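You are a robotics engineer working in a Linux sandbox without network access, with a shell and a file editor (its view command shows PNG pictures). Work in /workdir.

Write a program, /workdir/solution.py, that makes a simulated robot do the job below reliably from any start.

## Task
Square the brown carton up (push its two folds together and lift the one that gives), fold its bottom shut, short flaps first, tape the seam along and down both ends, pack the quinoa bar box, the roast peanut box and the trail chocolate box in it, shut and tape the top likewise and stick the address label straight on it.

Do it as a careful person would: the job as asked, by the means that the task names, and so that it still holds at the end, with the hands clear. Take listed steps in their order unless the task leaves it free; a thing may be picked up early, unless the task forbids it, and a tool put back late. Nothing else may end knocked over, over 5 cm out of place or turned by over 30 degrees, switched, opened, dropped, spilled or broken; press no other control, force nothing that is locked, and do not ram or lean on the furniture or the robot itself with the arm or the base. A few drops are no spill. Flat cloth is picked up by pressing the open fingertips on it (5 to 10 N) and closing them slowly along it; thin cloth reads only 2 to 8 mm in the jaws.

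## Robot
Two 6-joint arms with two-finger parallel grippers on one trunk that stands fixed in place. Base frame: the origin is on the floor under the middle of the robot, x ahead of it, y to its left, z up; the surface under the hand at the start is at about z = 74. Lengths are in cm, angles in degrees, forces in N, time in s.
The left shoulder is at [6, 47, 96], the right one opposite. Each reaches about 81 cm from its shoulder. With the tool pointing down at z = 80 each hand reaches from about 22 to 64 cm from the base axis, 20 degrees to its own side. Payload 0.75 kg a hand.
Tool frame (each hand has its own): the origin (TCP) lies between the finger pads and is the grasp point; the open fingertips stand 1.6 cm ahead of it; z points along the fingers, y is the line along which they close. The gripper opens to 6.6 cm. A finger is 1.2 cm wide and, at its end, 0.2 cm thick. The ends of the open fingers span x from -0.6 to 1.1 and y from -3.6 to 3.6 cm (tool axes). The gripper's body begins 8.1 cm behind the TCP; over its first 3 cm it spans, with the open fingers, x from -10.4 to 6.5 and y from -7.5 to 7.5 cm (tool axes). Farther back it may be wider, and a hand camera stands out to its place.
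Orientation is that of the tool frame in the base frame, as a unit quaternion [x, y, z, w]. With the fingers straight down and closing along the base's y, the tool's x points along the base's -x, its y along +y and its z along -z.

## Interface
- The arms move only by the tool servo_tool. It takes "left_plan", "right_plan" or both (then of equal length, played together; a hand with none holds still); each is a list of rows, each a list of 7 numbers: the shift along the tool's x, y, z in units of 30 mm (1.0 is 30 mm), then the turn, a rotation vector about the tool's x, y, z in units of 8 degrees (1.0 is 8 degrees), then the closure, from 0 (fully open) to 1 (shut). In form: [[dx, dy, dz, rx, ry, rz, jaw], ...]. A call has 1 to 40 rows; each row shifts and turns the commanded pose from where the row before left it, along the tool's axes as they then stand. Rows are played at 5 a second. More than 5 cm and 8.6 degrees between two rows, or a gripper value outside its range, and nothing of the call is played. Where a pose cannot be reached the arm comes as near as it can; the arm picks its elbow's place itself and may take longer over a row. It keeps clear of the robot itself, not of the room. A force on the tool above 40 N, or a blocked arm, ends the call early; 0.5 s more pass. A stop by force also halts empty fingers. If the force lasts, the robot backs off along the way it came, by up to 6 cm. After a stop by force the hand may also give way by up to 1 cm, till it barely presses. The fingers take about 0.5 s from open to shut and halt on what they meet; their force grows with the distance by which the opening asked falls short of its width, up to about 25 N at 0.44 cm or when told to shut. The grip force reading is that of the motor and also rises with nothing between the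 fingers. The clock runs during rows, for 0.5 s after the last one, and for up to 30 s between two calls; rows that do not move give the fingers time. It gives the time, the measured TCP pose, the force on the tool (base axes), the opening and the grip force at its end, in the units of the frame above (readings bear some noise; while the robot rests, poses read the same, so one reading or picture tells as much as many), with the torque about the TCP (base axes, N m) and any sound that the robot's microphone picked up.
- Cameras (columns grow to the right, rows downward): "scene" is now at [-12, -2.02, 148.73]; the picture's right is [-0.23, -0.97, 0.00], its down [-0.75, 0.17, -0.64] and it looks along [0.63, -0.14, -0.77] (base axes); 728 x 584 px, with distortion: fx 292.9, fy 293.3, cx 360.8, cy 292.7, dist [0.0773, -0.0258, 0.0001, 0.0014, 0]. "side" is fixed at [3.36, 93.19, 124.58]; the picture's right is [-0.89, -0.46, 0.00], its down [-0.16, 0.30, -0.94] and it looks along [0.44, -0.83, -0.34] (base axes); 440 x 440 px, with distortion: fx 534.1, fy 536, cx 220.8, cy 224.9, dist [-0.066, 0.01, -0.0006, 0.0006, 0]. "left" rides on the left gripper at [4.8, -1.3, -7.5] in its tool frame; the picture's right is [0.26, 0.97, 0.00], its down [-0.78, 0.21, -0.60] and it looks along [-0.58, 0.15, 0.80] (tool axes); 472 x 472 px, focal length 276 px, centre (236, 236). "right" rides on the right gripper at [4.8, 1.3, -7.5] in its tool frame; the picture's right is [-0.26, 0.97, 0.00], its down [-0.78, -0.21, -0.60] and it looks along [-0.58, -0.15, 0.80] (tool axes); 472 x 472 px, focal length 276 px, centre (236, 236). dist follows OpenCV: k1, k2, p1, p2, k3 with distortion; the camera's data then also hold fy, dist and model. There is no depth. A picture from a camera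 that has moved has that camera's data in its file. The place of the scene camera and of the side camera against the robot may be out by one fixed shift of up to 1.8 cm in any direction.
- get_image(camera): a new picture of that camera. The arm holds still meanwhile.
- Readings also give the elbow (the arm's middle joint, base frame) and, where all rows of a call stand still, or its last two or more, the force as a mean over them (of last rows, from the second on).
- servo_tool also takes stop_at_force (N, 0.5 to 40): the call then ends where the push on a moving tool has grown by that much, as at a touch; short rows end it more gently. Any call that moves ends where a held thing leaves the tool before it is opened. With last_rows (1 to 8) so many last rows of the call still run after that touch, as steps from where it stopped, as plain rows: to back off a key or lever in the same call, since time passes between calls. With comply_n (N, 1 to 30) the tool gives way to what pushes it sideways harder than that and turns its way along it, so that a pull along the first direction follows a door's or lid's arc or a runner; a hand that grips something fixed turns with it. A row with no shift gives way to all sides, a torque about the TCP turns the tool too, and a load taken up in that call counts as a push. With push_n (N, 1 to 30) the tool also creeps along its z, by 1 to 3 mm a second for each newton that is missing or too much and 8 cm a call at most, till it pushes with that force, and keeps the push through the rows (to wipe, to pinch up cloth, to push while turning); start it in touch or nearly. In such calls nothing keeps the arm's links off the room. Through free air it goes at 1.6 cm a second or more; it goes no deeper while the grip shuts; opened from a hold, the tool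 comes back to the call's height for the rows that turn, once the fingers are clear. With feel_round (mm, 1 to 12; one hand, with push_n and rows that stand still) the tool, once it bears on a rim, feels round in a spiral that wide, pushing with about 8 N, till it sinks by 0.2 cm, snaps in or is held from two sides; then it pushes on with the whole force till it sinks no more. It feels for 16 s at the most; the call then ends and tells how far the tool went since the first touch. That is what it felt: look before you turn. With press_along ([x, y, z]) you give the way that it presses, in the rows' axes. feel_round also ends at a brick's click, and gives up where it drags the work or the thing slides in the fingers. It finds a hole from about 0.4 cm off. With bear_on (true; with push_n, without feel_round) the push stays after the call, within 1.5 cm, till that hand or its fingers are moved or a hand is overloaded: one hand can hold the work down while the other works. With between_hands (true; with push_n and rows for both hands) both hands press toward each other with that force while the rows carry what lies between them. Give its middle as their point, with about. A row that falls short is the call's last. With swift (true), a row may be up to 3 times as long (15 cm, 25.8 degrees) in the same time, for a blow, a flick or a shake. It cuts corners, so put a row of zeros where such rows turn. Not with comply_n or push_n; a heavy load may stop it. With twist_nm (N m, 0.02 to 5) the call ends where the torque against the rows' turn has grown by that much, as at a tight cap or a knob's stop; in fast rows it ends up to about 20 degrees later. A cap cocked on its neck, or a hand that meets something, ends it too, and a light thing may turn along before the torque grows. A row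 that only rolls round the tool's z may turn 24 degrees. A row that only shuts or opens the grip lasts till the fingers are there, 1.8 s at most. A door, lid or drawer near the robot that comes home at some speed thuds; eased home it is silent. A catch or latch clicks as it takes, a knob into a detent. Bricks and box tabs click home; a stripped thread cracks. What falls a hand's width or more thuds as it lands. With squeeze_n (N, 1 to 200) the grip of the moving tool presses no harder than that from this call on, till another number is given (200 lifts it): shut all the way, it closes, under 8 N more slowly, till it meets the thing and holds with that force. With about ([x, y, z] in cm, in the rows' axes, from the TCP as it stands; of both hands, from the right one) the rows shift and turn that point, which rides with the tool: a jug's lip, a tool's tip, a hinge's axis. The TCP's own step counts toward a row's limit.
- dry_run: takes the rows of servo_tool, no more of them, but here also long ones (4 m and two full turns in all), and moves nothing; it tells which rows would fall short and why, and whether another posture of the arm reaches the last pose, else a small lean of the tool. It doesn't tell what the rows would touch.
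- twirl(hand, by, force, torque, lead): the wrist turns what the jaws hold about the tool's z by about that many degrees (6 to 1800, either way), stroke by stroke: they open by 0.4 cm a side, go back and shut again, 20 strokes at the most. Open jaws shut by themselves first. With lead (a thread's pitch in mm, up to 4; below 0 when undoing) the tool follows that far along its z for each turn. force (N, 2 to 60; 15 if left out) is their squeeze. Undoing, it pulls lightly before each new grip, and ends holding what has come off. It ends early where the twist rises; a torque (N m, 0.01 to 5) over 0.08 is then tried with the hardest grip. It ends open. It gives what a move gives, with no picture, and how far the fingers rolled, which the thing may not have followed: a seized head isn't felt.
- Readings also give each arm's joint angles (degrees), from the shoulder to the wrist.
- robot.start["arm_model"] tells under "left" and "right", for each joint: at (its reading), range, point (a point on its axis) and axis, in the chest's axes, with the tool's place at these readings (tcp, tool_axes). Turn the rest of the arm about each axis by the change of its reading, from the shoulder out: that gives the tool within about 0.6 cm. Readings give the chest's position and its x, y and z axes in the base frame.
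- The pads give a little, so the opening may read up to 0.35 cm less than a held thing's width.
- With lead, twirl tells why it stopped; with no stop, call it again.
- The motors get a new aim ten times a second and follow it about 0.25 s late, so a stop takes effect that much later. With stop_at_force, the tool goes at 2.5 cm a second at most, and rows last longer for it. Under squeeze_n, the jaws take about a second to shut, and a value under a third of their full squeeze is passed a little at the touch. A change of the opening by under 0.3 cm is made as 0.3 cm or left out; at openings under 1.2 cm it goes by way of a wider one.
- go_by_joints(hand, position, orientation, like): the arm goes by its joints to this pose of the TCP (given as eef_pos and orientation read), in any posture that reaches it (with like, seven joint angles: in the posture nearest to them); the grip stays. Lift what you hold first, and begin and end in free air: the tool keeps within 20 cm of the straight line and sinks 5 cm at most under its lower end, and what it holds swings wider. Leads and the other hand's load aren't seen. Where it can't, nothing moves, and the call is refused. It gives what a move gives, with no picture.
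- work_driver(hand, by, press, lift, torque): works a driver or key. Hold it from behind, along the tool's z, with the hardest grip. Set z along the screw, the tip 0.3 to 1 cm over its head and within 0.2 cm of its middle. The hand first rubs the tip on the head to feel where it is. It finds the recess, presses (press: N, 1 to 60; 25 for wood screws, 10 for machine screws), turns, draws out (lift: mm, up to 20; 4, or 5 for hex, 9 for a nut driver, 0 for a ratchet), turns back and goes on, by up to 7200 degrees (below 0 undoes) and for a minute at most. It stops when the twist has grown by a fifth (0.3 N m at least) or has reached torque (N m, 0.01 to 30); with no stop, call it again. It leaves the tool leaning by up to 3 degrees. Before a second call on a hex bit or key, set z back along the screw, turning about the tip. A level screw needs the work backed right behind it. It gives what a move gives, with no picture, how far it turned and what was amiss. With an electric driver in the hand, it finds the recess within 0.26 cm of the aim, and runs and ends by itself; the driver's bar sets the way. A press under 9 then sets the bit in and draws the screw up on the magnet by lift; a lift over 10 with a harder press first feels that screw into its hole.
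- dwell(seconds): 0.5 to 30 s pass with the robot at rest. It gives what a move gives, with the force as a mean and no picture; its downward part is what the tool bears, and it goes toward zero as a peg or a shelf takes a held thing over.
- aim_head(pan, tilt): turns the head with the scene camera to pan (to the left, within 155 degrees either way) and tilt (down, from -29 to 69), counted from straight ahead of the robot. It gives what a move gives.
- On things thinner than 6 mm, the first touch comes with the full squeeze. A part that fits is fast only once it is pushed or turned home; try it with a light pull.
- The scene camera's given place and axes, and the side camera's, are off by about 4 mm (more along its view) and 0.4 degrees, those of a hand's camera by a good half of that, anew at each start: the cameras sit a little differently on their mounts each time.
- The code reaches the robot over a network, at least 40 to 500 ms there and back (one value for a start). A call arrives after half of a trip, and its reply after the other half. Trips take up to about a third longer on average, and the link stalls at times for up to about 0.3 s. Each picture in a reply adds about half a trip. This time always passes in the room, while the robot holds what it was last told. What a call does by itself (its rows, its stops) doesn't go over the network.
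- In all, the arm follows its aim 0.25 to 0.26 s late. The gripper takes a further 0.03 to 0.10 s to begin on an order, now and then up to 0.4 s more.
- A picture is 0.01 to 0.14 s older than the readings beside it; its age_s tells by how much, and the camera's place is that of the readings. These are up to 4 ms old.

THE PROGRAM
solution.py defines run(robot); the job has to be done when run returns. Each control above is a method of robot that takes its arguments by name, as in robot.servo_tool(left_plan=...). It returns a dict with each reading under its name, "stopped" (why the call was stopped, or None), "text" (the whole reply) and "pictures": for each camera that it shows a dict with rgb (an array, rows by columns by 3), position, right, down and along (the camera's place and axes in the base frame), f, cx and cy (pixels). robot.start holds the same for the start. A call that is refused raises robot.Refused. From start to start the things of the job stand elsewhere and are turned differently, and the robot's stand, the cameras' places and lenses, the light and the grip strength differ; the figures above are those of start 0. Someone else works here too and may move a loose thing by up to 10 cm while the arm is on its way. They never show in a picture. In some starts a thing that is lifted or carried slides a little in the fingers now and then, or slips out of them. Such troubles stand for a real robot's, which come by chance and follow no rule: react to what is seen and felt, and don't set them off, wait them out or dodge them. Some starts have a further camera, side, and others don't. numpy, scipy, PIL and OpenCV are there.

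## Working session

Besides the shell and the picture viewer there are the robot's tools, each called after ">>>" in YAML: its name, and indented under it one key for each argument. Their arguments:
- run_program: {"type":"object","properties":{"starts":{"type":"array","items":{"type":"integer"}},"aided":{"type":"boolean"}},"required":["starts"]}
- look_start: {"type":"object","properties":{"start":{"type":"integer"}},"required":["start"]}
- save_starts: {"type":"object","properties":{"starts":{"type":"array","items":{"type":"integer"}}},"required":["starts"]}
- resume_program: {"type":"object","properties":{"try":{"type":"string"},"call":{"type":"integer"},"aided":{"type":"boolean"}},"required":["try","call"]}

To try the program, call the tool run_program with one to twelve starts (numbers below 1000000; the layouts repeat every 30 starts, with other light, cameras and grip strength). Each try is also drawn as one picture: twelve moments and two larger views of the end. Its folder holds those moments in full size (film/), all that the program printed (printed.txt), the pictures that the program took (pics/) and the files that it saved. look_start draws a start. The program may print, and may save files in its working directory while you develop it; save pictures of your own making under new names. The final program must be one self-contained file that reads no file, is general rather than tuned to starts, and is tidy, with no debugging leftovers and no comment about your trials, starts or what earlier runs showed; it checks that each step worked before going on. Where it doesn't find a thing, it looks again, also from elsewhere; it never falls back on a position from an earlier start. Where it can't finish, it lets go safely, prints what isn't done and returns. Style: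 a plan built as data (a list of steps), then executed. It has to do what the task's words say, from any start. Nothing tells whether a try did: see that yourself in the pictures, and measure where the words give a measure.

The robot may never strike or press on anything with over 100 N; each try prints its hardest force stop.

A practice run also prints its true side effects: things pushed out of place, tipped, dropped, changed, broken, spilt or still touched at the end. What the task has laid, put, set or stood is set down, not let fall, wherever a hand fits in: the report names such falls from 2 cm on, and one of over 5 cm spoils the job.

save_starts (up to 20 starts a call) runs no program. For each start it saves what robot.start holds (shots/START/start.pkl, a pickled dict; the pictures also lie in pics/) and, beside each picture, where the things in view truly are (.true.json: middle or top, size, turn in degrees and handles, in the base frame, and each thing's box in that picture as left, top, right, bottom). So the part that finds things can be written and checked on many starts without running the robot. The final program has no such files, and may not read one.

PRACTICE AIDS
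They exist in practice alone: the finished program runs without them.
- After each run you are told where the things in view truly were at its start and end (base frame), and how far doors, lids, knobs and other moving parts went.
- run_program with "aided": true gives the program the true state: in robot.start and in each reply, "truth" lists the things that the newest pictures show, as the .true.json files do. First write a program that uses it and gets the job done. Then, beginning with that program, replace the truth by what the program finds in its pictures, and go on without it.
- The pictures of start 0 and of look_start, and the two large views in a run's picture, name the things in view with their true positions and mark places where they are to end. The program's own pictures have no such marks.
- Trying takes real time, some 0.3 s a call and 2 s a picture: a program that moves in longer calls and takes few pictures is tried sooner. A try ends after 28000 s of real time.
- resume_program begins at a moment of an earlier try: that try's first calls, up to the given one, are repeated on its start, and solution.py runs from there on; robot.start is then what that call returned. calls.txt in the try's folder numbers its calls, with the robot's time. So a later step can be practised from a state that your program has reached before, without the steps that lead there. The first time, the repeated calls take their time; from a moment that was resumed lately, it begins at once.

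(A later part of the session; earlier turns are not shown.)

```bash
cd /workdir && sed -n 276,530p src/50_job.py
```

```text
        def at(place, force=0.0, off=0.0):
            return {arm: place.holds(shifted(grip, faces[arm] * off)._replace(push=-faces[arm] * force))
                    for arm, grip in grips.items()}

        def play(*stages, **options):
            self.body.move({arm: [stage[arm] for stage in stages] for arm in grips}, **options)

        self.body.move({arm: self.route(arm, pose) for arm, pose in at(stations[0], off=3).items()})
        play(at(stations[0]), at(stations[0], squeeze), step=0.7); stat(self, 'held')
        play(*[at(place, squeeze) for place in stations[1:len(stations) // 2]], step=1.2, swing=4, free=False); stat(self, 'mid')
        play(*[at(place, squeeze) for place in stations[len(stations) // 2:]], step=1.2, swing=4, free=False); stat(self, 'down')
        play(at(stations[-1]), at(stations[-1], off=3), step=0.8, free=False)
        self.carton = stations[-1]
        self.withdraw()

    def stand_up(self):
        """Turn the lying tube so that its bottom is up."""
        self.carry(self.find_carton().way_to(self.spot("standing"), turn(Z, -90), FLAP), X, 3.3 * Z)

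    def turn_over(self):
        """Roll the carton onto an end wall and from there onto its taped bottom."""
        first = self.find_carton()
        near = -np.sign(first.axes[0, 0])
        upright = turn(Z, -8) @ np.diag([-near, -near, 1.0])
        self.carry(first.way_to(self.spot("rolling"), turn(heading(82), 90) @ upright, CARD), Y, near * 6 * X - 1.5 * Z)
        stat(self, 'quarter')
        self.carry(self.find_carton().way_to(self.spot("packing"), turn(heading(82), 180) @ upright, CARD), Y, -3.8 * Z)
        stat(self, 'over')

    def spot(self, work):
        """Where the carton stands for a kind of work, by the table's front edge."""
        ahead, (near, far) = SPOTS[work]
        return vec(self.corner[0] + ahead, np.interp(self.corner[0], [27, 32.5], [near, far]), 0)

    # ------------------------------------------------------------ flaps

    def standing(self, shut=False):
        """Find the upright carton; gives the middle of its upper rim and the direction of the seam."""
        carton = self.find_carton()
        self.things["carton"] = Block(carton.middle, yaw_of(carton.axes[:, 0]), vec(LONG + 1, WIDE + 1, DEEP + (1 if shut else 2 * FLAP)))
        return carton.middle + Z * DEEP / 2, wrap(yaw_of(carton.axes[:, 0]) - 130, 180) + 130

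    def swing(self, spot, seam):
        """Take the carton by a long flap and set it on a spot with its seam in a given direction."""
        arm, spot = self.right, self.spot(spot)
        rim, yaw = self.standing()

        def pinch(middle, yaw, flip):
            return Pose(at_height(middle + heading(yaw + 90) * (WIDE + CARD) / 2, rim[2] + FLAP - 2.2),
                        frame(-Z, x=flip * heading(yaw)), OPEN)

        flip = max((1, -1), key=lambda f: reach("right", [pinch(rim, yaw, f), pinch(spot, seam, f)]))
        first, last = pinch(rim, yaw, flip), pinch(spot, seam, flip)
        self.body.go(arm, *self.route(arm, backed(first, 5)))
        self.body.go(arm, first, step=1.2)
        self.body.go(arm, Pose(gap=0.0), squeeze_n=14); stat(self, 'pinched'); print(arm.opening)
        way = [shifted(pinch(rim + (spot - rim) * t, yaw + (seam - yaw) * t, flip), 0.8 * Z, 0.0) for t in np.linspace(0, 1, 7)]
        self.body.go(arm, *way, last._replace(gap=0.0), step=1.2, swing=4, free=False)
        self.body.go(arm, Pose(gap=OPEN), free=False)
        self.body.go(arm, backed(last, 5))
        self.carton = Carton(at_height(spot, self.carton.middle[2]), turn(Z, seam - yaw) @ self.carton.axes)
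        self.withdraw(arm); stat(self, 'swung', 0)

    def bend(self, left, right):
        """Pinch each long flap at a first angle, hold it at a second till it sets and let go at a third."""
        body, (rim, yaw) = self.body, self.standing()
        angles = {self.left: left, self.right: right}

        def pinch(arm, stage, style, gap=0.0, back=0.0):
            (along, flip), angle = style, np.interp(stage, [0, 1, 2], angles[arm])
            out = heading(yaw - 90 if arm is self.left else yaw + 90)
            up = Z * cos(angle) - out * sin(angle)
            return Pose(rim + out * (WIDE + CARD) / 2 + heading(yaw) * along + up * (5.3 + back), frame(-up, x=flip * heading(yaw)), gap)

        def room(arm, style):
            return reach(arm.side, [pinch(arm, stage, style, back=4.5 * (stage in (0, 2))) for stage in np.linspace(0, 2, 25)])

        def play(stages, gap=0.0, back=0.0, **options):
            body.move({arm: [pinch(arm, stage, styles[arm], gap, back) for stage in stages] for arm in body.arms}, **options)

        staggers = [{arm: max(((along, 1), (along, -1)), key=lambda style: room(arm, style)) for arm, along in zip(body.arms, stagger)}
                    for stagger in ((7, -1), (-1, 7))]
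        styles = max(staggers, key=lambda option: min(room(arm, option[arm]) for arm in body.arms)); print([(styles[a], room(a, styles[a])) for a in body.arms])
        body.move({arm: self.route(arm, pinch(arm, 0, styles[arm], OPEN, 4.5)) for arm in body.arms})
        play([0], OPEN, step=1.2)
        play([0], squeeze_n=200); print(self.left.opening, self.right.opening)
        play(np.linspace(0, 1, 9), step=0.8, swing=3, free=False); stat(self, 'bent')
        body.wait(10)
        play(np.linspace(1, 2, 4), step=0.8, swing=3, free=False)
        play([2], OPEN, free=False)
        play([2], OPEN, 4.5, step=1.5)
        self.withdraw(); stat(self, 'rest', 0)

    def fold(self, short):
        """Break the creases of two opposite flaps, each against the other hand, then hold both folded till they set."""
        body, left, right = self.body, self.left, self.right
        rim, yaw = self.standing()
        presses = {arm: flap_press(arm.side, rim, yaw, short) for arm in body.arms}

        def paths(stages):
            return {arm: [presses[arm](*stage) for stage in way] for arm, way in stages.items()}

        body.move({arm: self.route(arm, presses[arm](0, 0, 3)) for arm in body.arms})
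        broken, rest, last = (110, 60, 145) if short else (50, 22, 90)
        angles = range(10, broken + 1, 10)
        for folding, backing, lean, radius in ((right, left, 0, 3.0), (left, right, *((0, -0.8) if short else (28, 3.2)))):
            body.move(paths({folding: [(0, 0, 2), (0, 0, 2), (0, 0)],
                             backing: [(0, 0, 2), (lean, 0, 2, radius), (lean, 0, 0, radius)]}), step=0.8)
            body.insist(paths({folding: [(angle,) for angle in angles],
                               backing: [(lean, max(cos(angle), 0) / cos(lean), 0, radius) for angle in angles]}), step=0.8)
            stat(self, 'down')
            body.wait(10 if short else 3)
            body.relax()
            body.move(paths({folding: [(broken - 12, 0.4), (rest, 0), (rest, 0, 2)],
                             backing: [(lean, 0.2, 0, radius), (lean, 0, 0, radius), (lean, 0, 2, radius)]}), step=0.8, free=False)
            stat(self, 'let', 0)
        body.move(paths({left: [(rest, 0, 2)] * 3 + [(rest, 0)], right: [(0, 0, 2.5), (rest / 2, 0, 2), (rest, 0, 2), (rest, 0)]}), step=0.8)
        angles = np.linspace(rest, last, 9)[1:]
        body.insist(paths({arm: [(angle, min(1, (angle - rest) / 25)) for angle in angles] for arm in body.arms}), step=0.8); stat(self, 'both')
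        body.wait(12)
        body.relax()
        body.move(paths({arm: [(last - back, 0) for back in range(10, 51, 10)] + [(last - 55, 0, 2)] for arm in body.arms}), step=0.8, free=False)
        self.withdraw(); stat(self, 'folded', 0)

    # ------------------------------------------------------------ taping

    def gun_grip(self):
        gun = self.things["gun"]
        return Pose(at_height(gun.middle + gun.axes @ vec(-4.3, -1.8, 0), 75.9),
                    frame(heading(gun.yaw, 52), y=-gun.axes[:, 1]), OPEN)

    def gun_lift(self):
        """Joint angles with the gun just above its place, and high above it."""
        low = shifted(self.gun_grip(), 2.5 * Z)
        q = inverse("right", *low[:2])
        return q, np.r_[inverse("right", low.p + vec(-5, 0, 20), low.axes)[:3], q[3:]]

    def take_gun(self):
        self.find_gun()
        arm, grip = self.right, self.gun_grip()
        ready = backed(grip, 7)
        self.body.go(arm, *arm.through(np.r_[self.gun_lift()[1][:3], inverse("right", *ready[:2])[3:]])); self.look(arm, 'high')
        self.body.go(arm, *arm.through(inverse("right", *ready[:2]))); self.look(arm, 'ready')
        self.body.go(arm, grip, step=1.0)
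        self.body.go(arm, Pose(gap=0.0), squeeze_n=200)
        gun = self.things["gun"]
        arm.lever = grip.axes.T @ (gun.middle + gun.axes @ vec(14.15, -5.05, 0) - grip.p)
        self.gun_hold, arm.load = grip.axes.T @ gun.axes, 3.0
        self.body.go(arm, *arm.through(*self.gun_lift()), step=1.5, free=False)

    def rolling(self, roller, way, lean, push=np.zeros(3)):
        """The right hand's pose with the gun's roller at a place; the gun leans by an angle toward its way."""
        ahead, side = -Z * cos(lean) - way * sin(lean), np.cross(Z, way)
        axes = np.column_stack([ahead, np.cross(side, ahead), side]) @ self.gun_hold.T
        return Pose(roller - axes @ self.right.lever, axes, 0.0, push)

    def tape(self, depth):
        """Roll up the far wall, along the seam and down the near wall, then cut; the left hand holds the carton down."""
        body, left, right = self.body, self.left, self.right
        rim, yaw = self.standing()
        way, top, end = heading(yaw), rim + 0.3 * Z, LONG / 2 + CARD

        def roll(along, up, lean, facing=0, force=0.0, drag=0.0):
            normal, onward = Z * cos(facing) + way * sin(facing), way * cos(facing) - Z * sin(facing)
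            return self.rolling(top + way * along + Z * up + normal * ROLLER, way, lean, onward * drag - normal * force)

        def go(*path, step=0.5):
            body.go(right, *path, step=step, swing=4, free=False)

        body.go(left, *self.route(left, straddle(rim, yaw, 6), rim[2] + 7))
        body.go(left, straddle(rim, yaw, 3.5, 4), straddle(rim, yaw, 0, 10), straddle(rim, yaw, 0, 24), step=0.7)
        far = next((lean for lean in (-25, -12) if reach("right", [roll(-end - 2.5, up, lean, -90) for up in (3, -5)]) > 4), 0)
        body.go(right, *right.through(inverse("right", *roll(-end - 2.5, 3, far, -90)[:2])))
        self.gauge_gun()
        body.go(right, roll(-end - 2, -depth, far, -90), step=1.5)
        go(roll(-end, -depth, far, -90), roll(-end, -depth, far, -90, 5))
        go(*[roll(-end, up, far, -90, 14) for up in (-depth, -0.4)], roll(-end, -0.6, far, -90), step=0.3); gs(self, 'up')
        go(roll(-end - 0.3, 1.8, far / 2, -90), roll(-end + 0.8, 0.5, 0), roll(-end + 0.8, 0, 0), roll(-end + 0.8, 0, 0, 0, 12)); gs(self, 'corner')
        go(roll(-3, 0, 8, 0, 12, 3)); gs(self, 'top')
        body.go(left, straddle(rim, yaw), straddle(rim, yaw, 3), steady(rim, yaw, 3), steady(rim, yaw), steady(rim, yaw, 0, 22), step=1.0, free=False)
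        go(roll(4, 0, 20, 0, 12, 3), roll(9, 0, 36, 0, 12, 2), roll(end - 0.5, 0, 42, 0, 11, 1)); gs(self, 'edge')
        go(roll(end - 0.5, 0, 44, 0, 4), roll(end + 1.2, 0, 50), roll(end + 0.8, 0.2, 56, 90), roll(end + 0.5, -1, 62, 90), roll(end, -1, 62, 90)); gs(self, 'round')
        go(*[roll(end, up, 62, 90, 14) for up in (-1, -0.6, -2.5, -depth, -3.1)]); gs(self, 'down')
        go(roll(end, -3.1, 48, 90, 10), roll(end + 0.4, -3.3, 34, 90, 9), roll(end + 0.4, -3.3, 40, 90)); gs(self, 'cut')
        go(roll(end + 3, -3.3, 36, 90), roll(end + 3, 6, 25, 90), roll(0, 8, 10), step=1.5)
        body.go(left, steady(rim, yaw), steady(rim, yaw, 4), free=False)
        self.withdraw(left)
        body.go(right, *right.through(self.gun_lift()[1])); gs(self, 'taped')

    def put_gun(self):
        arm, grip = self.right, self.gun_grip()
        self.body.go(arm, *arm.through(*self.gun_lift()[::-1]), step=2)
        self.body.go(arm, grip._replace(gap=0.0), step=0.5, free=False)
        arm.lever, arm.load = Z * TIP, 0.0
        self.body.go(arm, grip._replace(gap=0.0), Pose(gap=OPEN), Pose(), backed(grip, 7), step=1.5, free=False)
        self.body.go(arm, *arm.through(np.r_[self.gun_lift()[1][:3], inverse("right", *backed(grip, 7)[:2])[3:]]))
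        self.withdraw(arm); stat(self, 'gun'); print(self.robot.T['red tape gun'])

    # ------------------------------------------------------------ the label

    @staticmethod
    def label_grip(edge, yaw, skew, up=0.0, gap=0.0):
        """The left hand pinching a label's edge, lifted along the arc of peeling; yaw points along the label."""
        lay = turn(Z, yaw) @ turn(Y, 17 + min(up, 4) * 2.5)
        tip = edge + turn(Z, yaw) @ vec(1.2 + min(up, 6.5) ** 2 / 21, 1.5 * sin(skew), 0.3 + up)
        return tip_pose(tip, lay @ frame(heading(-skew), y=-Z), gap)

    def label_place(self):
        """Where the label's near edge is to lie on the shut carton, and the direction from there along it."""
        rim, seam = self.standing(shut=True)
        return rim + heading(seam) * 5.7 + heading(seam - 90) * 3.1 + 0.45 * Z, seam - 180

    def take_label(self):
        arm, place = self.left, self.label_place()
        label = self.find_label()
        yaw = label.yaw + 90
        edge = label.middle - heading(yaw) * 5.7

        def room(skew):
            grips = [self.label_grip(*where, skew, up, 3.0) for where in ((edge, yaw), place) for up in (0, 4, 11)]
            poses = grips + [backed(grip, 4) for grip in grips[::3]]
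            return min(reach("left", poses) / 3, clearance(poses[:3] + poses[6:7], self.others("label", "feeder")), 1.8) - abs(skew) / 100

        self.skew = max(range(-20, 75, 3), key=room); print(self.skew, room(self.skew))
        grip = self.label_grip(edge, yaw, self.skew, 0, 3.0)
        self.body.go(arm, *self.route(arm, backed(grip, 4)))
        self.body.go(arm, grip, step=0.8)
        self.body.go(arm, Pose(gap=0.0), squeeze_n=200); ls(self, 'shut')
        self.body.go(arm, *[self.label_grip(edge, yaw, self.skew, up) for up in (1, 2, 3, 4, 5, 6.5, 11)], step=0.6, swing=3, free=False); ls(self, 'peeled')

    def stick_label(self):
        """Lay the label down from its far end; the right hand holds it while the left lets go, then smooths it."""
        body, left, right = self.body, self.left, self.right
        edge, yaw = self.label_place()

        def press(along, force=0.0, up=0.0):
            return tip_pose(edge + heading(yaw) * along + Z * (0.2 + up), frame(heading(yaw + 180, 70), x=-Z), 4.0, -Z * force)

        body.go(left, *left.leg(left.pose, self.label_grip(edge, yaw, self.skew, 10)), step=2); ls(self, 'over')
        body.go(left, *[self.label_grip(edge, yaw, self.skew, up) for up in (6.5, 5, 4)], step=0.6, swing=3)
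        body.go(left, *[self.label_grip(edge, yaw, self.skew, up) for up in (3, 2, 1, 0.2)], step=0.4, swing=3, free=False); ls(self, 'laid')
        def dabs(*places):
            return [press(along, force, up) for along in places for force, up in ((0, 0.7), (0, 0), (8, 0), (8, 0), (0, 0))]

        body.go(right, *self.route(right, press(10.6, 0, 3)))
        body.go(right, *dabs(10.6, 9.2, 7.8, 6.4)[:-1], step=0.6); ls(self, 'pressed')
        loose = self.label_grip(edge, yaw, self.skew, 0.5, 1.2)
        body.go(left, loose, Pose(), free=False)
        body.go(left, shifted(loose, -3 * heading(yaw)), step=0.4, free=False)
        body.go(left, shifted(backed(loose, 5), 2 * Z - 3 * heading(yaw)), free=False); ls(self, 'out')
        body.go(right, press(6.4), press(6.4, 0, 0.7), *dabs(5, 3.6, 2.2, 0.8), press(0.8, 0, 3), step=0.6, free=False)
        self.withdraw(); ls(self, 'done')
```

```bash
cd /workdir && cat src/dev_pre.py src/dev_post.py exp/truth.py exp/all.py tmp/mk.py tmp/fake.py tmp/lg.py tmp/tile.py
```

```text
# ---------------------------------------------------------------- DEV
import sys, pickle, base64, traceback, zlib
np.set_printoptions(precision=1, suppress=True, linewidth=170)
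class Proxy:
    def __init__(s, r, n=0):
        s.r, s.n, s.start, s.Refused, s.T, s.log, s.views, s.snaps, s.fresh, s.step = r, n, r.start, r.Refused, {}, [], [], {}, {}, ''
        s.note(r.start)
    def note(s, r):
        s.fresh = {t['name'].replace('brown carton ', ''): t for t in r.get('truth', [])}; s.T.update(s.fresh)
    def __getattr__(s, k):
        def f(**kw):
            s.n += 1; r = getattr(s.r, k)(**kw); s.note(r)
            if k != 'get_image':
                s.log.append(dict(n=s.n, k=k, aim={a.side: a.aim for a in s.arms}, goal={a.side: tuple(a.goal) for a in s.arms}, r={a: b for a, b in r.items() if a not in ('pictures', 'truth')}))
                x = [l for l in r.get('text', '').split('\n') if l and not l.startswith(('left', 'right', 'chest', 'head', 'time', 'stop', 'truth'))]
                x = [l for l in x if not l.startswith('heard')]
                if x: print('   #%d' % s.n, ' '.join(x)[:200])
            return r
        return f
    def save(s): pickle.dump(dict(log=s.log, views=s.views, snaps=s.snaps), open('log.pkl', 'wb'))

_look = Job.look
def look(s, arm=None, tag=''):
    v = _look(s, arm); r = s.robot; name = '%03d%s%s.png' % (r.n, 's' if arm is None else arm.side[0], tag)
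    cv2.imwrite(name, v.rgb[:, :, ::-1])
    r.views.append(dict(name=name, step=getattr(r, 'step', ''), origin=v.origin, axes=v.axes, matrix=v.matrix, dist=v.dist, truth=r.fresh, side=arm and arm.side,
                        q={a.side: a.q + a.zero for a in s.body.arms}, gap={a.side: a.opening for a in s.body.arms}, world=plain(s.__dict__)))
    return v
Job.look = look
def plain(d):
    f = lambda v: (type(v).__name__, *map(f, v)) if hasattr(v, '_fields') else {k: f(x) for k, x in v.items()} if isinstance(v, dict) else v
    return {k: f(v) for k, v in d.items() if k not in ('robot', 'body', 'left', 'right', 'survey')}
def unplain(d):
    f = lambda v: globals()[v[0]](*map(f, v[1:])) if isinstance(v, tuple) and v and isinstance(v[0], str) and v[0][0].isupper() else {k: f(x) for k, x in v.items()} if isinstance(v, dict) else v
    return {k: f(v) for k, v in d.items()}
def snap(s, name):
    r = s.robot; r.snaps[name] = dict(n=r.n, job=plain(s.__dict__), arms=[plain(a.__dict__) for a in s.body.arms], T=dict(r.T), reading=r.log[-1]['r'] if r.log else SNAP and SNAP['reading'])
def arms(s):
    return ' '.join('%s tip%s lag%s F%s' % (a.side[0].upper(), a.tip, a.lag, a.force.round()) for a in s.body.arms)
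def stat(s, tag, more=True):
    s.look(None, tag); T = s.robot.T; c = T['brown carton']
    print('#%d' % s.robot.n, tag, c['centre'], c['yaw'], c['tilt'], {k.replace(' flap', '').replace(' bottom', 'B').replace(' top', 'T'): v['now'] for k, v in T.items() if 'now' in v and abs(v['now']) > 2.5 and k not in ('back wall', 'right wall') and not ('taped' in s.__dict__ and 'top' not in k)}, arms(s) if more else '')
def run(robot):
    if SNAP:
        robot.start = {**SNAP['reading'], **robot.start}
    r = Proxy(robot, SNAP['n'] if SNAP else 0); job = Job(r); r.arms = job.body.arms
    if SNAP:
        job.__dict__.update(unplain(SNAP['job'])); r.T = {**SNAP['T'], **r.T}
        for a, d in zip(job.body.arms, SNAP['arms']): a.__dict__.update(unplain(d))
    try:
        dev(job)
    except Exception:
        tb = traceback.extract_tb(sys.exc_info()[2]); print('>> #%d' % r.n, repr(sys.exc_info()[1]), [(f.name, f.lineno) for f in tb[3:]], tb[-1].line[:150], arms(job))
    snap(job, 'end'); r.save(); print('end at call', r.n, r.step); print('\n'.join(['.' * 99] * 0))
def do(job, *steps):
    for st in steps:
        st = st if isinstance(st, tuple) else (st,); name = '_'.join(str(x).split()[0] for x in st if not isinstance(x, np.ndarray)); name += '+' * (name in job.robot.snaps or 'taped' in job.__dict__); snap(job, name); job.robot.step = name; print('--', name, 'from call', job.robot.n)
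        getattr(job, st[0])(*st[1:])
def _blk(t): return Block(vec(*t['centre']), t['yaw'], vec(*t['size']))
def survey(s):
    T = s.robot.T; q = T['quinoa bar box']['centre']; p = T['roast peanut box']['centre']
    s.corner = vec(32.5 if q[0] > 38 else 27, 35.5 if p[1] > 7 else 25.5, TABLE); L = _blk(T['address label'])
    s.things['label'] = L; s.things['feeder'] = Block(L.middle + heading(L.yaw + 90) * 2.6 - Z * 3.8, L.yaw, vec(12, 11.8, 7.5))
    s.things['gun'] = _blk(next(v for k, v in T.items() if 'gun' in k))
def find_boxes(s):
    s.look()
    for k in BOXES:
        if 'FAKE' not in globals() or k not in s.things: s.things[k] = _blk(s.robot.T[k])
def refine_box(s, name, arm): 
    s.look(arm)
    if 'FAKE' not in globals(): s.things[name] = _blk(s.robot.T[name])
    return True
def find_flat(s):
    s.look(); c = s.robot.T['brown carton']
    if 'FAKE' in globals():
        s.nf = getattr(s, 'nf', 0) + 1
        if s.nf > 1: c = s.robot.T['brown carton'] = dict(c, centre=list(at_height(s.flat_spot() - 11 * Y - X * 0.7, 74.2)), yaw=-94)
        s.carton = Carton(vec(*c['centre']) + Z * 7.67, np.column_stack([heading(c['yaw']), Z, np.cross(heading(c['yaw']), Z)]))
    print('flat', c['centre'], c['yaw']); return at_height(c['centre'], TABLE) - 11 * heading(c['yaw']), c['yaw']
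Job.take_stock, Job.find_boxes, Job.refine_box, Job.find_flat = survey, find_boxes, refine_box, find_flat
if 'FAKE' in globals(): solve_errors = lambda v: (np.zeros((3, 12)), 999, 999)
def true_carton(s):
    T = s.robot.T; c = T['brown carton']; exp = getattr(s, 'carton', None); ins = T['inside']; d = vec(*ins['top']) - c['centre']
    if exp is not None and abs(exp.axes[2, 0]) > 0.7:
        L = Z * np.sign(exp.axes[2, 0]); d = at_height(d, 0)
    else:
        L = heading(c['yaw']); L = L * (1 if exp is None else np.sign(L @ exp.axes[:, 0])); d -= L * (d @ L)
    if exp is not None and abs(exp.axes[2, 2]) > 0.7:
        B = Z * np.sign(exp.axes[2, 2]); W = np.cross(B, L)
    elif exp is not None and abs(exp.axes[2, 0]) > 0.7:
        W = turn(L, -np.degrees(np.arctan2(4.5, 7.6))) @ unit(d); print('W', W * 10, exp.axes[:, 1] * 10, c, ins); W = W if W @ exp.axes[:, 1] > 0.97 else exp.axes[:, 1]; B = np.cross(L, W)
    else:
        W = Z; B = np.cross(L, W)
    return Carton(c['centre'] + W * 7.67 + L * 7.5 * cos(wall(s)), np.column_stack([L, W, B]))
def find_carton(s):
    s.look()
    if 'FAKE' not in globals() or not hasattr(s, 'carton'): s.carton = true_carton(s)
    return s.carton
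Job.find_carton = find_carton
def wall(s):
    F = s.robot.fresh
    return next((v for v in [F[k]['now'] if k != 'back wall' else 180 - F[k]['now'] for k in ('left wall', 'right wall', 'back wall') if k in F]), s.robot.T['left wall']['now'])
def gauge_gun(s):
    s.look(); g = s.robot.T['red tape gun']; P = s.right.pose; G = P.axes @ s.gun_hold; d = G.T @ (vec(*g['centre']) - g['handles'][0])
    phi = -np.degrees(np.arctan2(d[2], d[0])) if 'FAKE' not in globals() else 10; print('pivot', phi)
    R = s.gun_hold @ turn(Y, phi) @ s.gun_hold.T; s.gun_hold = R @ s.gun_hold; s.right.lever = R @ s.right.lever
Job.gauge_gun = gauge_gun
def gs(job, tag):
    job.look(None, tag); T = job.robot.T; c = T['brown carton']; g = T['red tape gun']; r = job.right; P = r.pose
    G = P.axes @ job.gun_hold; d = G.T @ (vec(*g['centre']) - g['handles'][0]); h = ' '.join(x for x in job.body.sounds if x); job.body.sounds.clear()
    print('#%d' % job.robot.n, tag, c['centre'], c['yaw'], c['tilt'], [T[k]['now'] for k in T if k.split()[0] in ('front', 'back') and 'flap' in k and T[k]['now'] > 20], 'piv %.0f' % -np.degrees(np.arctan2(d[2], d[0])), 'lag', r.goal.p + r.goal.axes @ r.lever - P.p - P.axes @ r.lever, r.force.round(), 'L', job.left.lag, h[:60])
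def find_gun(s):
    s.look(); s.things['gun'] = _blk(s.robot.T['red tape gun'])
Job.find_gun = find_gun
def ls(job, tag):
    job.look(None, tag); T = job.robot.T; t = T['address label']; h = ' '.join(x for x in job.body.sounds if x); job.body.sounds.clear()
    print('#%d' % job.robot.n, tag, t['centre'], t['yaw'], t['tilt'], t['size'], t['foot_top_z'], 'tip', job.left.tip, 'lag', job.left.lag, job.left.force.round(), job.left.opening, h, T.get('label feeder', {}).get('centre'))
def cam(job, arm, eye, target, tag, x=Y):
    ax = frame(unit(target - eye), x=x); s = 1 if arm is job.right else -1
    C = np.column_stack([vec(-0.26*s, .97, 0), vec(-.78, -.21*s, -.6), vec(-.58, -.15*s, .8)]); C = Rotation.from_matrix(C).as_matrix()
    best = max((Pose(eye - (R := ax @ turn(Z, a) @ C.T) @ vec(4.8, 1.3*s, -7.5), R, OPEN) for a in range(0, 360, 15)), key=lambda P: min(reach(arm.side, [P]), 15) + 3 * min(clearance([P], job.others() + [TABLETOP]), 4))
    job.body.go(arm, *job.route(arm, best)); job.look(arm, tag)
def find_label(s):
    s.look(); c = s.things['label'].middle; cam(s, s.left, c + vec(-11, 9, 17), c, 'label'); s.things['label'] = _blk(s.robot.T['address label']); return s.things['label']
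Job.find_label = find_label
def far_look(job):
    rim, yaw = job.standing(True); t = heading(yaw)
    job.body.go(job.right, *job.route(job.right, Pose(rim - t * 19 + Z * 4, frame(heading(yaw, 75), x=-t), OPEN))); job.look(job.right, 'far'); job.withdraw()
Job.far_look = far_look
def mark(job): job.taped = 1
Job.mark = mark
STEPS = ['calibrate', 'take_stock', *[('set_aside', n, k) for k, n in enumerate(BOXES)], 'draw_flat', 'square_up', 'stand_up',
    ('fold', True), ('swing', 'taping', 136), ('fold', False), 'take_gun', ('tape', 4.2), 'put_gun', 'far_look', 'mark', 'turn_over',
    ('bend', (0, -18, -10), (0, -72, -41)), ('pack', 'quinoa bar box', 2.9, 0.7), ('pack', 'roast peanut box', -2.8, 0.7), ('pack', 'trail chocolate box', 0, 4.5),
    ('bend', (-10, -10, -10), (-41, 22, -3)), ('swing', 'folding', 93), ('fold', True), ('swing', 'taping', 136), ('fold', False),
    'take_gun', ('tape', 3.0), 'put_gun', 'far_look', 'take_label', 'stick_label']
if 'FAKE' in globals():
    _slide = Job.slide_box
    def slide(s, name, goal): _slide(s, name, goal); s.things[name] = s.things[name]._replace(middle=goal)
    Job.slide_box = slide
    _row = Arm.row; WARN = {}
    def row(a, pose):
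        pts = hand_points(pose); J = JOB[0]
        for k, b in [('table', TABLETOP), ('platform', Block(vec(8.3, 0, 78.5), 0, vec(20, 120, 10)))] + [(k, J.things[k]) for k in ('feeder',) if k in J.things] + ([('board', Block(J.corner + vec(52, -62, 15), 0, vec(20, 46, 30)))] if hasattr(J, 'corner') else []):
            d = b.distance(pts).min()
            if d < (0.1 if k == 'table' else 1.0) and d < WARN.get((J.robot.step, a.side, k), 9): WARN[J.robot.step, a.side, k] = round(float(d), 1)
        return _row(a, pose)
    Arm.row = row; JOB = []; _init = Job.__init__
    def init(s, r): _init(s, r); JOB.append(s)
    Job.__init__ = init
def dev(job):
    do(job, *STEPS)
# mk.py exp [run snapshot]: development build -> solution.py, then the kinematic check
import sys,pickle,glob,base64,zlib,subprocess
src=''.join(open(f).read() for f in sorted(glob.glob('src/[0-8]*.py')))+open('src/dev_pre.py').read()
if len(sys.argv)>3:
    S=pickle.load(open(f'runs/{sys.argv[2]}/log.pkl','rb'))['snaps'][sys.argv[3]]; print('resume',sys.argv[2],'call',S['n'])
    src+=f'SNAP=pickle.loads(zlib.decompress(base64.b64decode({base64.b64encode(zlib.compress(pickle.dumps(S)))!r})))\n'
else: src+='SNAP=None\n'
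open('solution.py','w').write(src+open('src/dev_post.py').read()+open('exp/truth.py').read()+open(f'exp/{sys.argv[1]}.py').read())
# kinematic stand-in: fake.py [start]
import sys,pickle,numpy as np,os,io,contextlib,json,glob
from scipy.spatial.transform import Rotation as Rot
G={'FAKE':True}; exec(open('solution.py').read(),G)
class F:
    class Refused(Exception): pass
    def __init__(s,r):
        s.start=dict(r); s.r=dict(r); s.c={}; s.d={}
        for i,h in enumerate(('left','right')):
            q=np.delete(r[h+'_joint angles'],2); s.d[h]=G['SNAP']['arms'][i]['drift'] if G['SNAP'] else np.zeros(6); s.c[h]=G['SNAP']['arms'][i]['aim'] if G['SNAP'] else G['forward'](h,q-G['sag'](q))
    def servo_tool(s,**k):
        for h in('left','right'):
            for row in k.get(h+'_plan',[]):
                p,R=s.c[h]; row=np.array(row)
                if not k.get('swift') and(np.linalg.norm(row[:3])*3>5 or np.linalg.norm(row[3:6])*8>8.6): print('!! long row',row)
                s.c[h]=p+R@row[:3]*3,R@Rot.from_rotvec(np.radians(row[3:6]*8)).as_matrix(); q=G['inverse'](h,*s.c[h]); q=q+G['sag'](q)
                old=np.delete(s.r[h+'_joint angles'],2); q=np.clip(old,q-G['FRICTION'],q+G['FRICTION'])
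                if abs(q-old).max()>30: print('!! jump',h,old.round(),q.round())
                s.r[h+'_joint angles']=list(np.insert(q,2,0)); s.r[h+'_opening']=6.6*(1-row[6])
        s.r['stopped']=None
        if k.get('squeeze_n')==12: s.r['left_opening']=4.8
        return dict(s.r)
    def get_image(s,camera): return dict(pictures={camera:dict(rgb=np.zeros((8,8,3),np.uint8),f=1,cx=1,cy=1,position=[0,0,0],right=[1,0,0],down=[0,1,0],along=[0,0,1])})
    def dwell(s,**k): return dict(s.r)
    aim_head=dwell
if G['SNAP']: r=dict(G['SNAP']['reading'],text='')
else:
    s=sys.argv[1]; r=pickle.load(open(f'shots/{s}/start.pkl','rb')); r['text']=''; r['truth']=[t for f in glob.glob(f'shots/{s}/pics/*.true.json') for t in json.load(open(f))['things']]
if not G['SNAP'] and not any('gun' in t['name'] for t in r['truth']): r['truth'].append(dict(name='red tape gun',centre=[57,-66,76.9],yaw=0,size=[30.7,12.5,5.8],handles=[[48,-68,76.9]]))
if not G['SNAP'] and not any('brown carton'==t['name'] for t in r['truth']): r['truth']+=[dict(name='brown carton',centre=[48,-26,74.2],yaw=-88,tilt=0)]
os.makedirs('/tmp/fk',exist_ok=True); os.chdir('/tmp/fk')
o=io.StringIO()
with contextlib.redirect_stdout(o): G['run'](F(r))
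o=o.getvalue(); print([l for l in o.split('\n') if l.startswith('--')][-1],o[o.index('>>'):] if '>>' in o else '\n'.join(l for l in o.split('\n') if l.startswith('!!')) or 'kinematics ok')
print('   ',G.get('WARN'))
# lg.py run from to : readings
import sys,pickle,numpy as np
np.set_printoptions(precision=1,suppress=True,linewidth=200)
L=pickle.load(open(f'runs/{sys.argv[1]}/log.pkl','rb'))['log']
for e in L:
    if int(sys.argv[2])<=e['n']<=int(sys.argv[3]):
        r=e['r']; print(e['n'],e['k'][:5],r['time_s'],*['%s p%s F%s o%.2f'%(h[0].upper(),np.array(r[h+'_eef_pos']),np.array(r[h+'_force']).round(),r[h+'_opening']) for h in (sys.argv[4:] or ('left','right'))],r.get('stopped') or '')
import cv2,sys,numpy as np,os
# usage: tile.py out cols scale file[:rot][@x0,y0,x1,y1] ...
out,cols,sc=sys.argv[1],int(sys.argv[2]),float(sys.argv[3]); ims=[]
for a in sys.argv[4:]:
    crop=None; rot=0
    if '@' in a: a,c=a.split('@'); crop=[int(x) for x in c.split(',')]
    if ':' in a: a,r=a.split(':'); rot=int(r)
    im=cv2.imread(a)
    if im is None: print('missing',a); continue
    if crop: im=im[crop[1]:crop[3],crop[0]:crop[2]]
    im=np.ascontiguousarray(np.rot90(im,rot//90))
    im=cv2.resize(im,None,fx=sc,fy=sc,interpolation=cv2.INTER_CUBIC if sc>1 else cv2.INTER_AREA)
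    cv2.putText(im,os.path.basename(a)[:-4],(3,14),0,0.5,(0,0,0),3); cv2.putText(im,os.path.basename(a)[:-4],(3,14),0,0.5,(0,255,255),1)
    ims.append(im)
H=max(i.shape[0] for i in ims); W=max(i.shape[1] for i in ims)
rows=(len(ims)+cols-1)//cols; g=np.zeros((H*rows,W*cols,3),np.uint8)
for k,im in enumerate(ims): g[k//cols*H:k//cols*H+im.shape[0],k%cols*W:k%cols*W+im.shape[1]]=im
cv2.imwrite(out,g); print(g.shape)
```

```bash
cd /workdir && ls runs | tail -8; ls runs/058_start1 | head -80 | tr '\n' ' '; echo; sed -n '/square_up/,$p' runs/058_start1/printed.txt | cut -c1-260 | head -30; echo; sed -n '/square_up/,$p' runs/058_start7/printed.txt | cut -c1-260 | head -60
```

```text
053_start3
054_start3
055_start3
056_start3
057_start3
058_start0
058_start1
058_start7
003s.png 005l.png 006r.png 008l.png 009r.png 011l.png 012r.png 014l.png 015r.png 017l.png 018r.png 020l.png 021r.png 023l.png 024r.png 026l.png 027r.png 029s.png 031l.png 040s.png 046s.png 048l.png 057s.png 063s.png 065l.png 074s.png 081s.png 082s.png 086spinch.png 088sa28.png 090sa35.png 092sa85.png 095stop.png 097shanded.png 099sa135.png 102sback.png 104srest.png 105s.png 108sheld.png 110smid.png 112sdown.png 115s.png 129sdown.png 132slet.png calls.txt film film.png log.pkl pics printed.txt solution.py 
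-- square_up from call 81
flat [40.8, -16.0, 74.2] -91.0
#86 pinch [40.7, -16.1, 74.2] -91.0 0 {} L tip[40.6 -5.4 75.2] lag[ 0.4  0.7 -0.6] F[-0. 10. -0.] R tip[ 40.1 -41.9  74.8] lag[ 0.3 -0.3 -0. ] F[  2. -12.   2.]
#88 a28 [40.8, -16.0, 76.2] -91.0 10 {} L tip[40.7 -5.4 75.2] lag[ 0.3  0.7 -0.7] F[ 0. 13. -0.] R tip[ 40.4 -41.2  81.5] lag[ 0.   0.7 -0.1] F[  3. -16.  -1.]
0.21822612474861103
#90 a35 [40.8, -16.3, 74.2] -91.0 0 {'left wall': 37.3} L tip[40.7 -5.6 75.5] lag[ 0.3  0.9 -0.9] F[ 2. 11. -2.] R tip[ 40.3 -39.   83.3] lag[ 0.1 -0.6 -0.4] F[  3. -11.   2.]
2.2710041518960793
#92 a85 [40.9, -16.4, 74.2] -91.0 0 {'left wall': 83.8} L tip[40.9 -4.8 74.7] lag[ 0.1  0.1 -0.2] F[-0.  3.  9.] R tip[ 40.5 -28.8  89.4] lag[ 0.1 -0.  -0.1] F[-1. -4.  3.]
#95 top [40.9, -12.1, 74.2] -91.0 0 {'left wall': 26.8} L tip[ 40.4 -12.2  87.7] lag[ 0.5 -0.4  2.5] F[0. 0. 1.] R tip[ 40.3 -28.5  89.4] lag[ 0.2 -0.4 -0.1] F[-1.  0. -0.]
#97 handed [40.9, -12.1, 74.2] -91.0 0 {'left wall': 26.8} L tip[ 40.5 -12.1  87.7] lag[ 0.4 -0.4  2.5] F[0. 0. 2.] R tip[ 40.3 -32.   93. ] lag[-0.  -0.  -0.2] F[-0. -0. -3.]
#99 a135 [40.9, -12.1, 74.2] -91.0 0 {'left wall': 26.8} L tip[40.5  0.2 83.7] lag[ 0.6 -0.5  2.2] F[ 4. -3. -2.] R tip[ 40.3 -32.   93. ] lag[ 0.  -0.  -0.1] F[ 1.  1. -3.]
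#102 back [40.9, -12.1, 74.2] -91.0 0 {'left wall': 26.8} L tip[ 41.  -11.4  92. ] lag[-0.2 -0.1  0.3] F[-1.  1. -1.] R tip[ 40.3 -32.   93.1] lag[-0.  -0.  -0.2] F[ 0.  0. -2.]
#104 rest [40.9, -12.1, 74.2] -91.0 0 {'left wall': 26.8} L tip[ 29.9  44.  102.8] lag[ 0.1 -0.  -0.4] F[ 1.  0. -1.] R tip[ 29.8 -62.  102.6] lag[ 0.2 -0.  -0.2] F[-2.  1. -1.]
-- stand_up from call 104
grips [(array([ 1. , -0.2,  0.1]), array([-0.2, -0.8,  0.5])), (array([-1. , -0.2,  0.1]), array([ 0.2, -0.8,  0.5]))]
#108 held [41.2, -10.7, 74.2] -92.0 0 {'left wall': 19.9} L tip[36.4 -8.3 82.2] lag[ 1.2  1.  -0.3] F[-1.  1.  0.] R tip[ 36.9 -29.6  81.9] lag[ 0.4 -0.6 -0.1] F[ 2. -1. -2.]
#110 mid [41.2, -10.7, 74.2] -92.0 0 {'left wall': 19.9} L tip[37.9 -4.8 90.4] lag[1.4 0.8 0.4] F[ 1. -1. -2.] R tip[ 38.7 -26.2  91.1] lag[ 0.4 -0.7 -0.2] F[-0.  0. -3.]
#112 down [41.2, -10.7, 74.2] -92.0 0 {'left wall': 19.9} L tip[42.6  0.3 89.8] lag[ 1.3  1.2 -0. ] F[-4.  2.  2.] R tip[ 43.1 -20.5  90.1] lag[ 0.8 -1.  -0.3] F[-3. -0.  1.]
-- fold_True from call 114
#129 down [41.2, -10.7, 74.2] -92.0 0 {'left wall': 12.4} L tip[49.1 -6.3 81.8] lag[-0.  -0.2  0.4] F[ 3. -2. -3.] R tip[ 48.4 -25.3  78.6] lag[0.  0.3 0. ] F[ 1.  0. -2.]
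#132 let [41.2, -10.7, 74.2] -92.0 0 {'left wall': 12.4} 
>> #139 Trouble('the left arm cannot reach that far') [('fold', 858), ('insist', 253), ('move', 241)] raise Trouble(f"the {arm.side} arm cannot reach that far") L tip[ 49.  -11.1  82. ] lag[-0.1 -0.2  0.3] F[-5.  4.  2.] R tip[ 48.5 -29.7  78.3] lag[-0.3  0.2 
end at call 139 fold_True


-- square_up from call 75
flat [40.8, -11.3, 74.2] -91.0
#80 pinch [40.7, -11.3, 74.2] -91.0 0 {} L tip[40.9 -0.4 74.9] lag[ 0.1  0.4 -0.3] F[-0. 12. -0.] R tip[ 40.1 -37.4  74.7] lag[ 0.3 -0.2  0. ] F[  1. -11.  -1.]
#82 a28 [40.6, -11.1, 76.2] -92.0 10 {} L tip[41.  -0.5 75. ] lag[ 0.   0.5 -0.4] F[ 1. 15.  1.] R tip[ 40.3 -36.7  81.4] lag[ 0.1  0.9 -0. ] F[  2. -17.  -1.]
0.15419636769877343
#84 a35 [40.7, -11.4, 74.2] -91.0 0 {'left wall': 38.4} L tip[41.  -0.6 75.1] lag[ 0.   0.6 -0.5] F[ 2. 15.  2.] R tip[ 40.1 -34.4  83.5] lag[ 0.3 -0.5 -0.5] F[  2. -12.   5.]
2.154141763579638
#86 a85 [40.8, -11.6, 74.2] -91.0 0 {'left wall': 84.9} L tip[41.   0.1 74.7] lag[-0.  -0.1 -0.1] F[-0.  4.  4.] R tip[ 40.4 -24.2  89.4] lag[ 0.2  0.  -0.2] F[-2. -3.  9.]
#89 top [40.8, -11.5, 74.2] -91.0 0 {'left wall': 85.1} L tip[41.  -7.8 90.2] lag[-0.2 -0.1 -0. ] F[-2.  1. 15.] R tip[ 40.5 -24.1  89.5] lag[ 0.1 -0.1 -0.2] F[-3. -5.  8.]
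#91 handed [40.8, -11.5, 74.2] -91.0 0 {'left wall': 83.2} L tip[41.1 -7.9 90.2] lag[-0.2 -0.   0. ] F[ 1. -2. 15.] R tip[ 40.1 -27.7  93. ] lag[ 0.3  0.  -0.1] F[ 1.  1. -3.]
#93 a135 [40.5, -12.8, 76.2] -92.0 10 {'left wall': 135.0} L tip[41.1  4.8 84.8] lag[-0.  -0.5  1.1] F[ 2. -1.  2.] R tip[ 40.1 -27.7  93.1] lag[ 0.3  0.1 -0.1] F[ 1.  1. -3.]
#96 back [40.2, -14.2, 74.2] -93.0 0 {'left wall': 92.2} L tip[41.3 -6.7 91.9] lag[-0.4 -0.1  0.4] F[ 0. -1. -1.] R tip[ 40.1 -27.7  93.1] lag[ 0.3  0.1 -0.1] F[ 2.  0. -2.]
#98 rest [40.2, -14.2, 74.2] -93.0 0 {'left wall': 92.2} L tip[ 29.7  44.  102.5] lag[ 0.3 -0.  -0.1] F[ 1. -0. -1.] R tip[ 29.9 -61.9 102.2] lag[ 0.1 -0.1  0.2] F[-2.  1. -2.]
-- stand_up from call 98
grips [(array([ 1. , -0.2,  0.1]), array([-0.2, -0.8,  0.5])), (array([-1. , -0.2,  0.1]), array([ 0.2, -0.8,  0.5]))]
#102 held [40.2, -14.2, 74.2] -93.0 0 {'left wall': 90.8} L tip[37.5 -2.4 82.1] lag[ 0.1  0.1 -0.2] F[-1.  7.  1.] R tip[ 36.4 -25.3  82. ] lag[-0.   0.1 -0.1] F[ 2. -5. -4.]
#104 mid [35.7, -12.4, 83.0] -91.0 43 {'left wall': 88.7} L tip[38.6 -0.9 90.6] lag[0.6 0.1 0.2] F[-0.  3. -3.] R tip[ 38.5 -23.8  91.2] lag[ 0.   0.  -0.2] F[-0. -5. -2.]
#106 down [35.5, -9.9, 88.4] -88.0 98 {'left wall': 86.5, 'backT': 10.6} L tip[43.5  1.3 90.4] lag[ 0.5  0.1 -0.6] F[-4.  7.  4.] R tip[ 44.1 -21.6  90.2] lag[-0.1  0.1 -0.4] F[-3. -5.  4.]
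-- fold_True from call 108
#123 down [36.0, -10.2, 86.7] -88.0 90 {'left wall': 89.1, 'rightB': 105.6} L tip[43.8  1.5 94.4] lag[-0.2 -0.1  0.2] F[ 3. -2. -2.] R tip[ 43.9 -17.1  91.2] lag[-0.   0.  -0.2] F[-3. -0.  5.]
#126 let [35.9, -10.2, 86.6] -88.0 90 {'left wall': 88.7, 'rightB': 63.5} 
#139 down [35.8, -10.3, 86.8] -87.0 90 {'leftB': 108.1, 'left wall': 87.4, 'rightB': 63.4} L tip[43.6 -3.1 90.9] lag[ 0.  -0.2  0.1] F[-4.  2.  6.] R tip[ 44.2 -21.7  90.8] lag[-0.2  0.   0. ] F[-0. -0.  2.]
#142 let [35.8, -10.3, 86.6] -87.0 90 {'leftB': 65.3, 'left wall': 87.4, 'rightB': 63.4} 
#152 both [35.8, -10.7, 86.6] -87.0 90 {'leftB': 143.5, 'left wall': 86.4, 'rightB': 139.4} L tip[43.9 -2.2 89.6] lag[-0.2  0.2 -0.4] F[-5.  4.  6.] R tip[ 44.  -18.6  89.1] lag[-0.1  0.3  0. ] F[-4.  2.  3.]
#156 folded [35.8, -10.8, 86.6] -87.0 90 {'leftB': 91.4, 'left wall': 87.4, 'rightB': 88.8} 
-- swing_taping_136 from call 156
#161 pinched [35.7, -10.8, 86.6] -87.0 90 {'leftB': 91.2, 'left wall': 87.4, 'rightB': 88.6} L tip[ 29.5  43.8 102.5] lag[ 0.5  0.2 -0.1] F[ 3. -0.  1.] R tip[ 35.7 -11.   94.6] lag[ 0.1 -0.1  0.2] F[1. 2. 4.]
0.27
#166 swung [36.1, -17.6, 86.6] -45.0 90 {'leftB': 88.6, 'left wall': 87.4, 'rightB': 84.5} 
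-- fold_False from call 166
#175 down [36.7, -17.1, 86.6] -45.0 90 {'leftB': 88.6, 'frontB': 44.7, 'left wall': 87.8, 'backB': 6.4, 'rightB': 84.7, 'backT': 4.0} L tip[47.9 -6.6 95.1] lag[-0.4 -0.1 -0.5] F[-0.  4. -1.] R tip[ 39.4 -14.7  96.1] lag[-0.  -0.1 -0.3] F[-6. -5.  6.]
#178 let [36.6, -17.3, 86.6] -45.0 90 {'leftB': 88.6, 'frontB': 23.3, 'left wall': 87.7, 'rightB': 84.6} 
#185 down [36.1, -17.7, 86.6] -45.0 90 {'leftB': 88.6, 'frontB': 30.6, 'left wall': 90.1, 'backB': 49.5, 'frontT': 3.8, 'rightB': 86.8} L tip[ 44.5 -10.   95.8] lag[-0.3  0.  -0.1] F[ 0. 10.  3.] R tip[ 37.3 -16.8  94.8] lag[-0.  -0.  -0.2] F[-1. -1. -2.]
#188 let [36.3, -17.6, 86.6] -45.0 90 {'leftB': 88.6, 'frontB': 23.3, 'left wall': 90.3, 'backB': 26.5, 'rightB': 84.7} 
#198 both [36.4, -17.4, 86.6] -44.0 90 {'leftB': 90.1, 'frontB': 90.3, 'left wall': 89.7, 'backB': 88.6, 'rightB': 90.0} L tip[ 41.3 -12.2  92.5] lag[ 1.9  1.2 -0.1] F[-9.  7.  6.] R tip[ 40.1 -13.6  92.6] lag[ 0.1 -0.3 -0.2] F[-2. -2.  6.]
#202 folded [39.7, -15.5, 86.6] -41.0 90 {'leftB': 88.6, 'frontB': 53.0, 'left wall': 89.3, 'backB': 51.6, 'rightB': 87.5} 
-- take_gun from call 202
-- tape_4.2 from call 210
pivot 10.688352904018569
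#219 up [39.6, -15.7, 86.6] -41.0 90 [90.3, 90.3] piv -1 lag [-0.1 -0.   0.4] [11.  2. -1.] L [0.1 0.1 0.1] rip
#221 corner [39.6, -15.7, 86.6] -41.0 90 [90.3, 90.3] piv -1 lag [-0.4  2.2  2.4] [ 2. -2. -3.] L [0.1 0.1 0.1] rip
#223 top [39.5, -15.8, 86.6] -41.0 90 [90.3, 90.3] piv -4 lag [-2.6  4.1  2.3] [14. -2. -2.] L [0.2 0.2 0.1] 
#227 edge [25.8, -1.3, 85.9] -39.0 86 [90.1, 90.1] piv -4 lag [-0.9  1.3  1.7] [  2. -10.  -6.] L [ 0.4 -1.1  5.1] snap
#229 round [26.0, -1.0, 86.0] -38.0 86 [90.0, 90.0] piv -4 lag [-1.2  0.7 -1.1] [2. 7. 0.] L [ 0.4 -1.1  5.1] 
#231 down [26.4, -1.1, 86.3] -38.0 88 [90.1, 90.0] piv -4 lag [-5.1  3.9 -1.5] [ 1.  1. -3.] L [ 0.4 -1.1  5.1] 
#233 cut [26.5, 0.0, 86.2] -33.0 88 [90.0, 90.0] piv -3 lag [-2.8  1.6 -1.3] [ 4. -8. -3.] L [ 0.4 -1.1  5.1] 
#238 taped [28.3, 4.2, 86.1] -7.0 89 [90.0, 89.9] piv -3 lag [-0.1 -0.3  0.1] [ 4. -2. -5.] L [ 0.4  0.  -0. ] 
-- put_gun from call 238
#244 gun [28.3, 4.2, 86.1] -7.0 89 {'leftB': 89.7, 'frontB': 89.9, 'left wall': 92.4, 'backB': 89.9, 'rightB': 89.7} L tip[ 29.6  44.  102.4] lag[ 0.4  0.  -0. ] F[3. 0. 1.] R tip[ 29.8 -62.  102.1] lag[ 0.2 -0.   0.3] F[-0. -1.  0.]
{'name': 'red tape gun', 'centre': [57.6, -48.5, 76.9], 'size': [30.7, 12.5, 5.8], 'yaw': 14.0, 'tilt': 0, 'foot_top_z': [74.0, 79.8], 'handles': [[48.9, -52.4, 76.9]]}
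-- far_look from call 244
>> #245 Trouble('the right arm cannot reach that far') [('far_look', 1131), ('go', 262), ('move', 241)] raise Trouble(f"the {arm.side} arm cannot reach that far") L tip[ 29.6  44.  102.4] lag[ 0.4  0.  -0. ] F[3. 0. 1.] R tip[ 29.8 -62.  102.1] lag[0. 0. 0.] F
end at call 245 far_look
```

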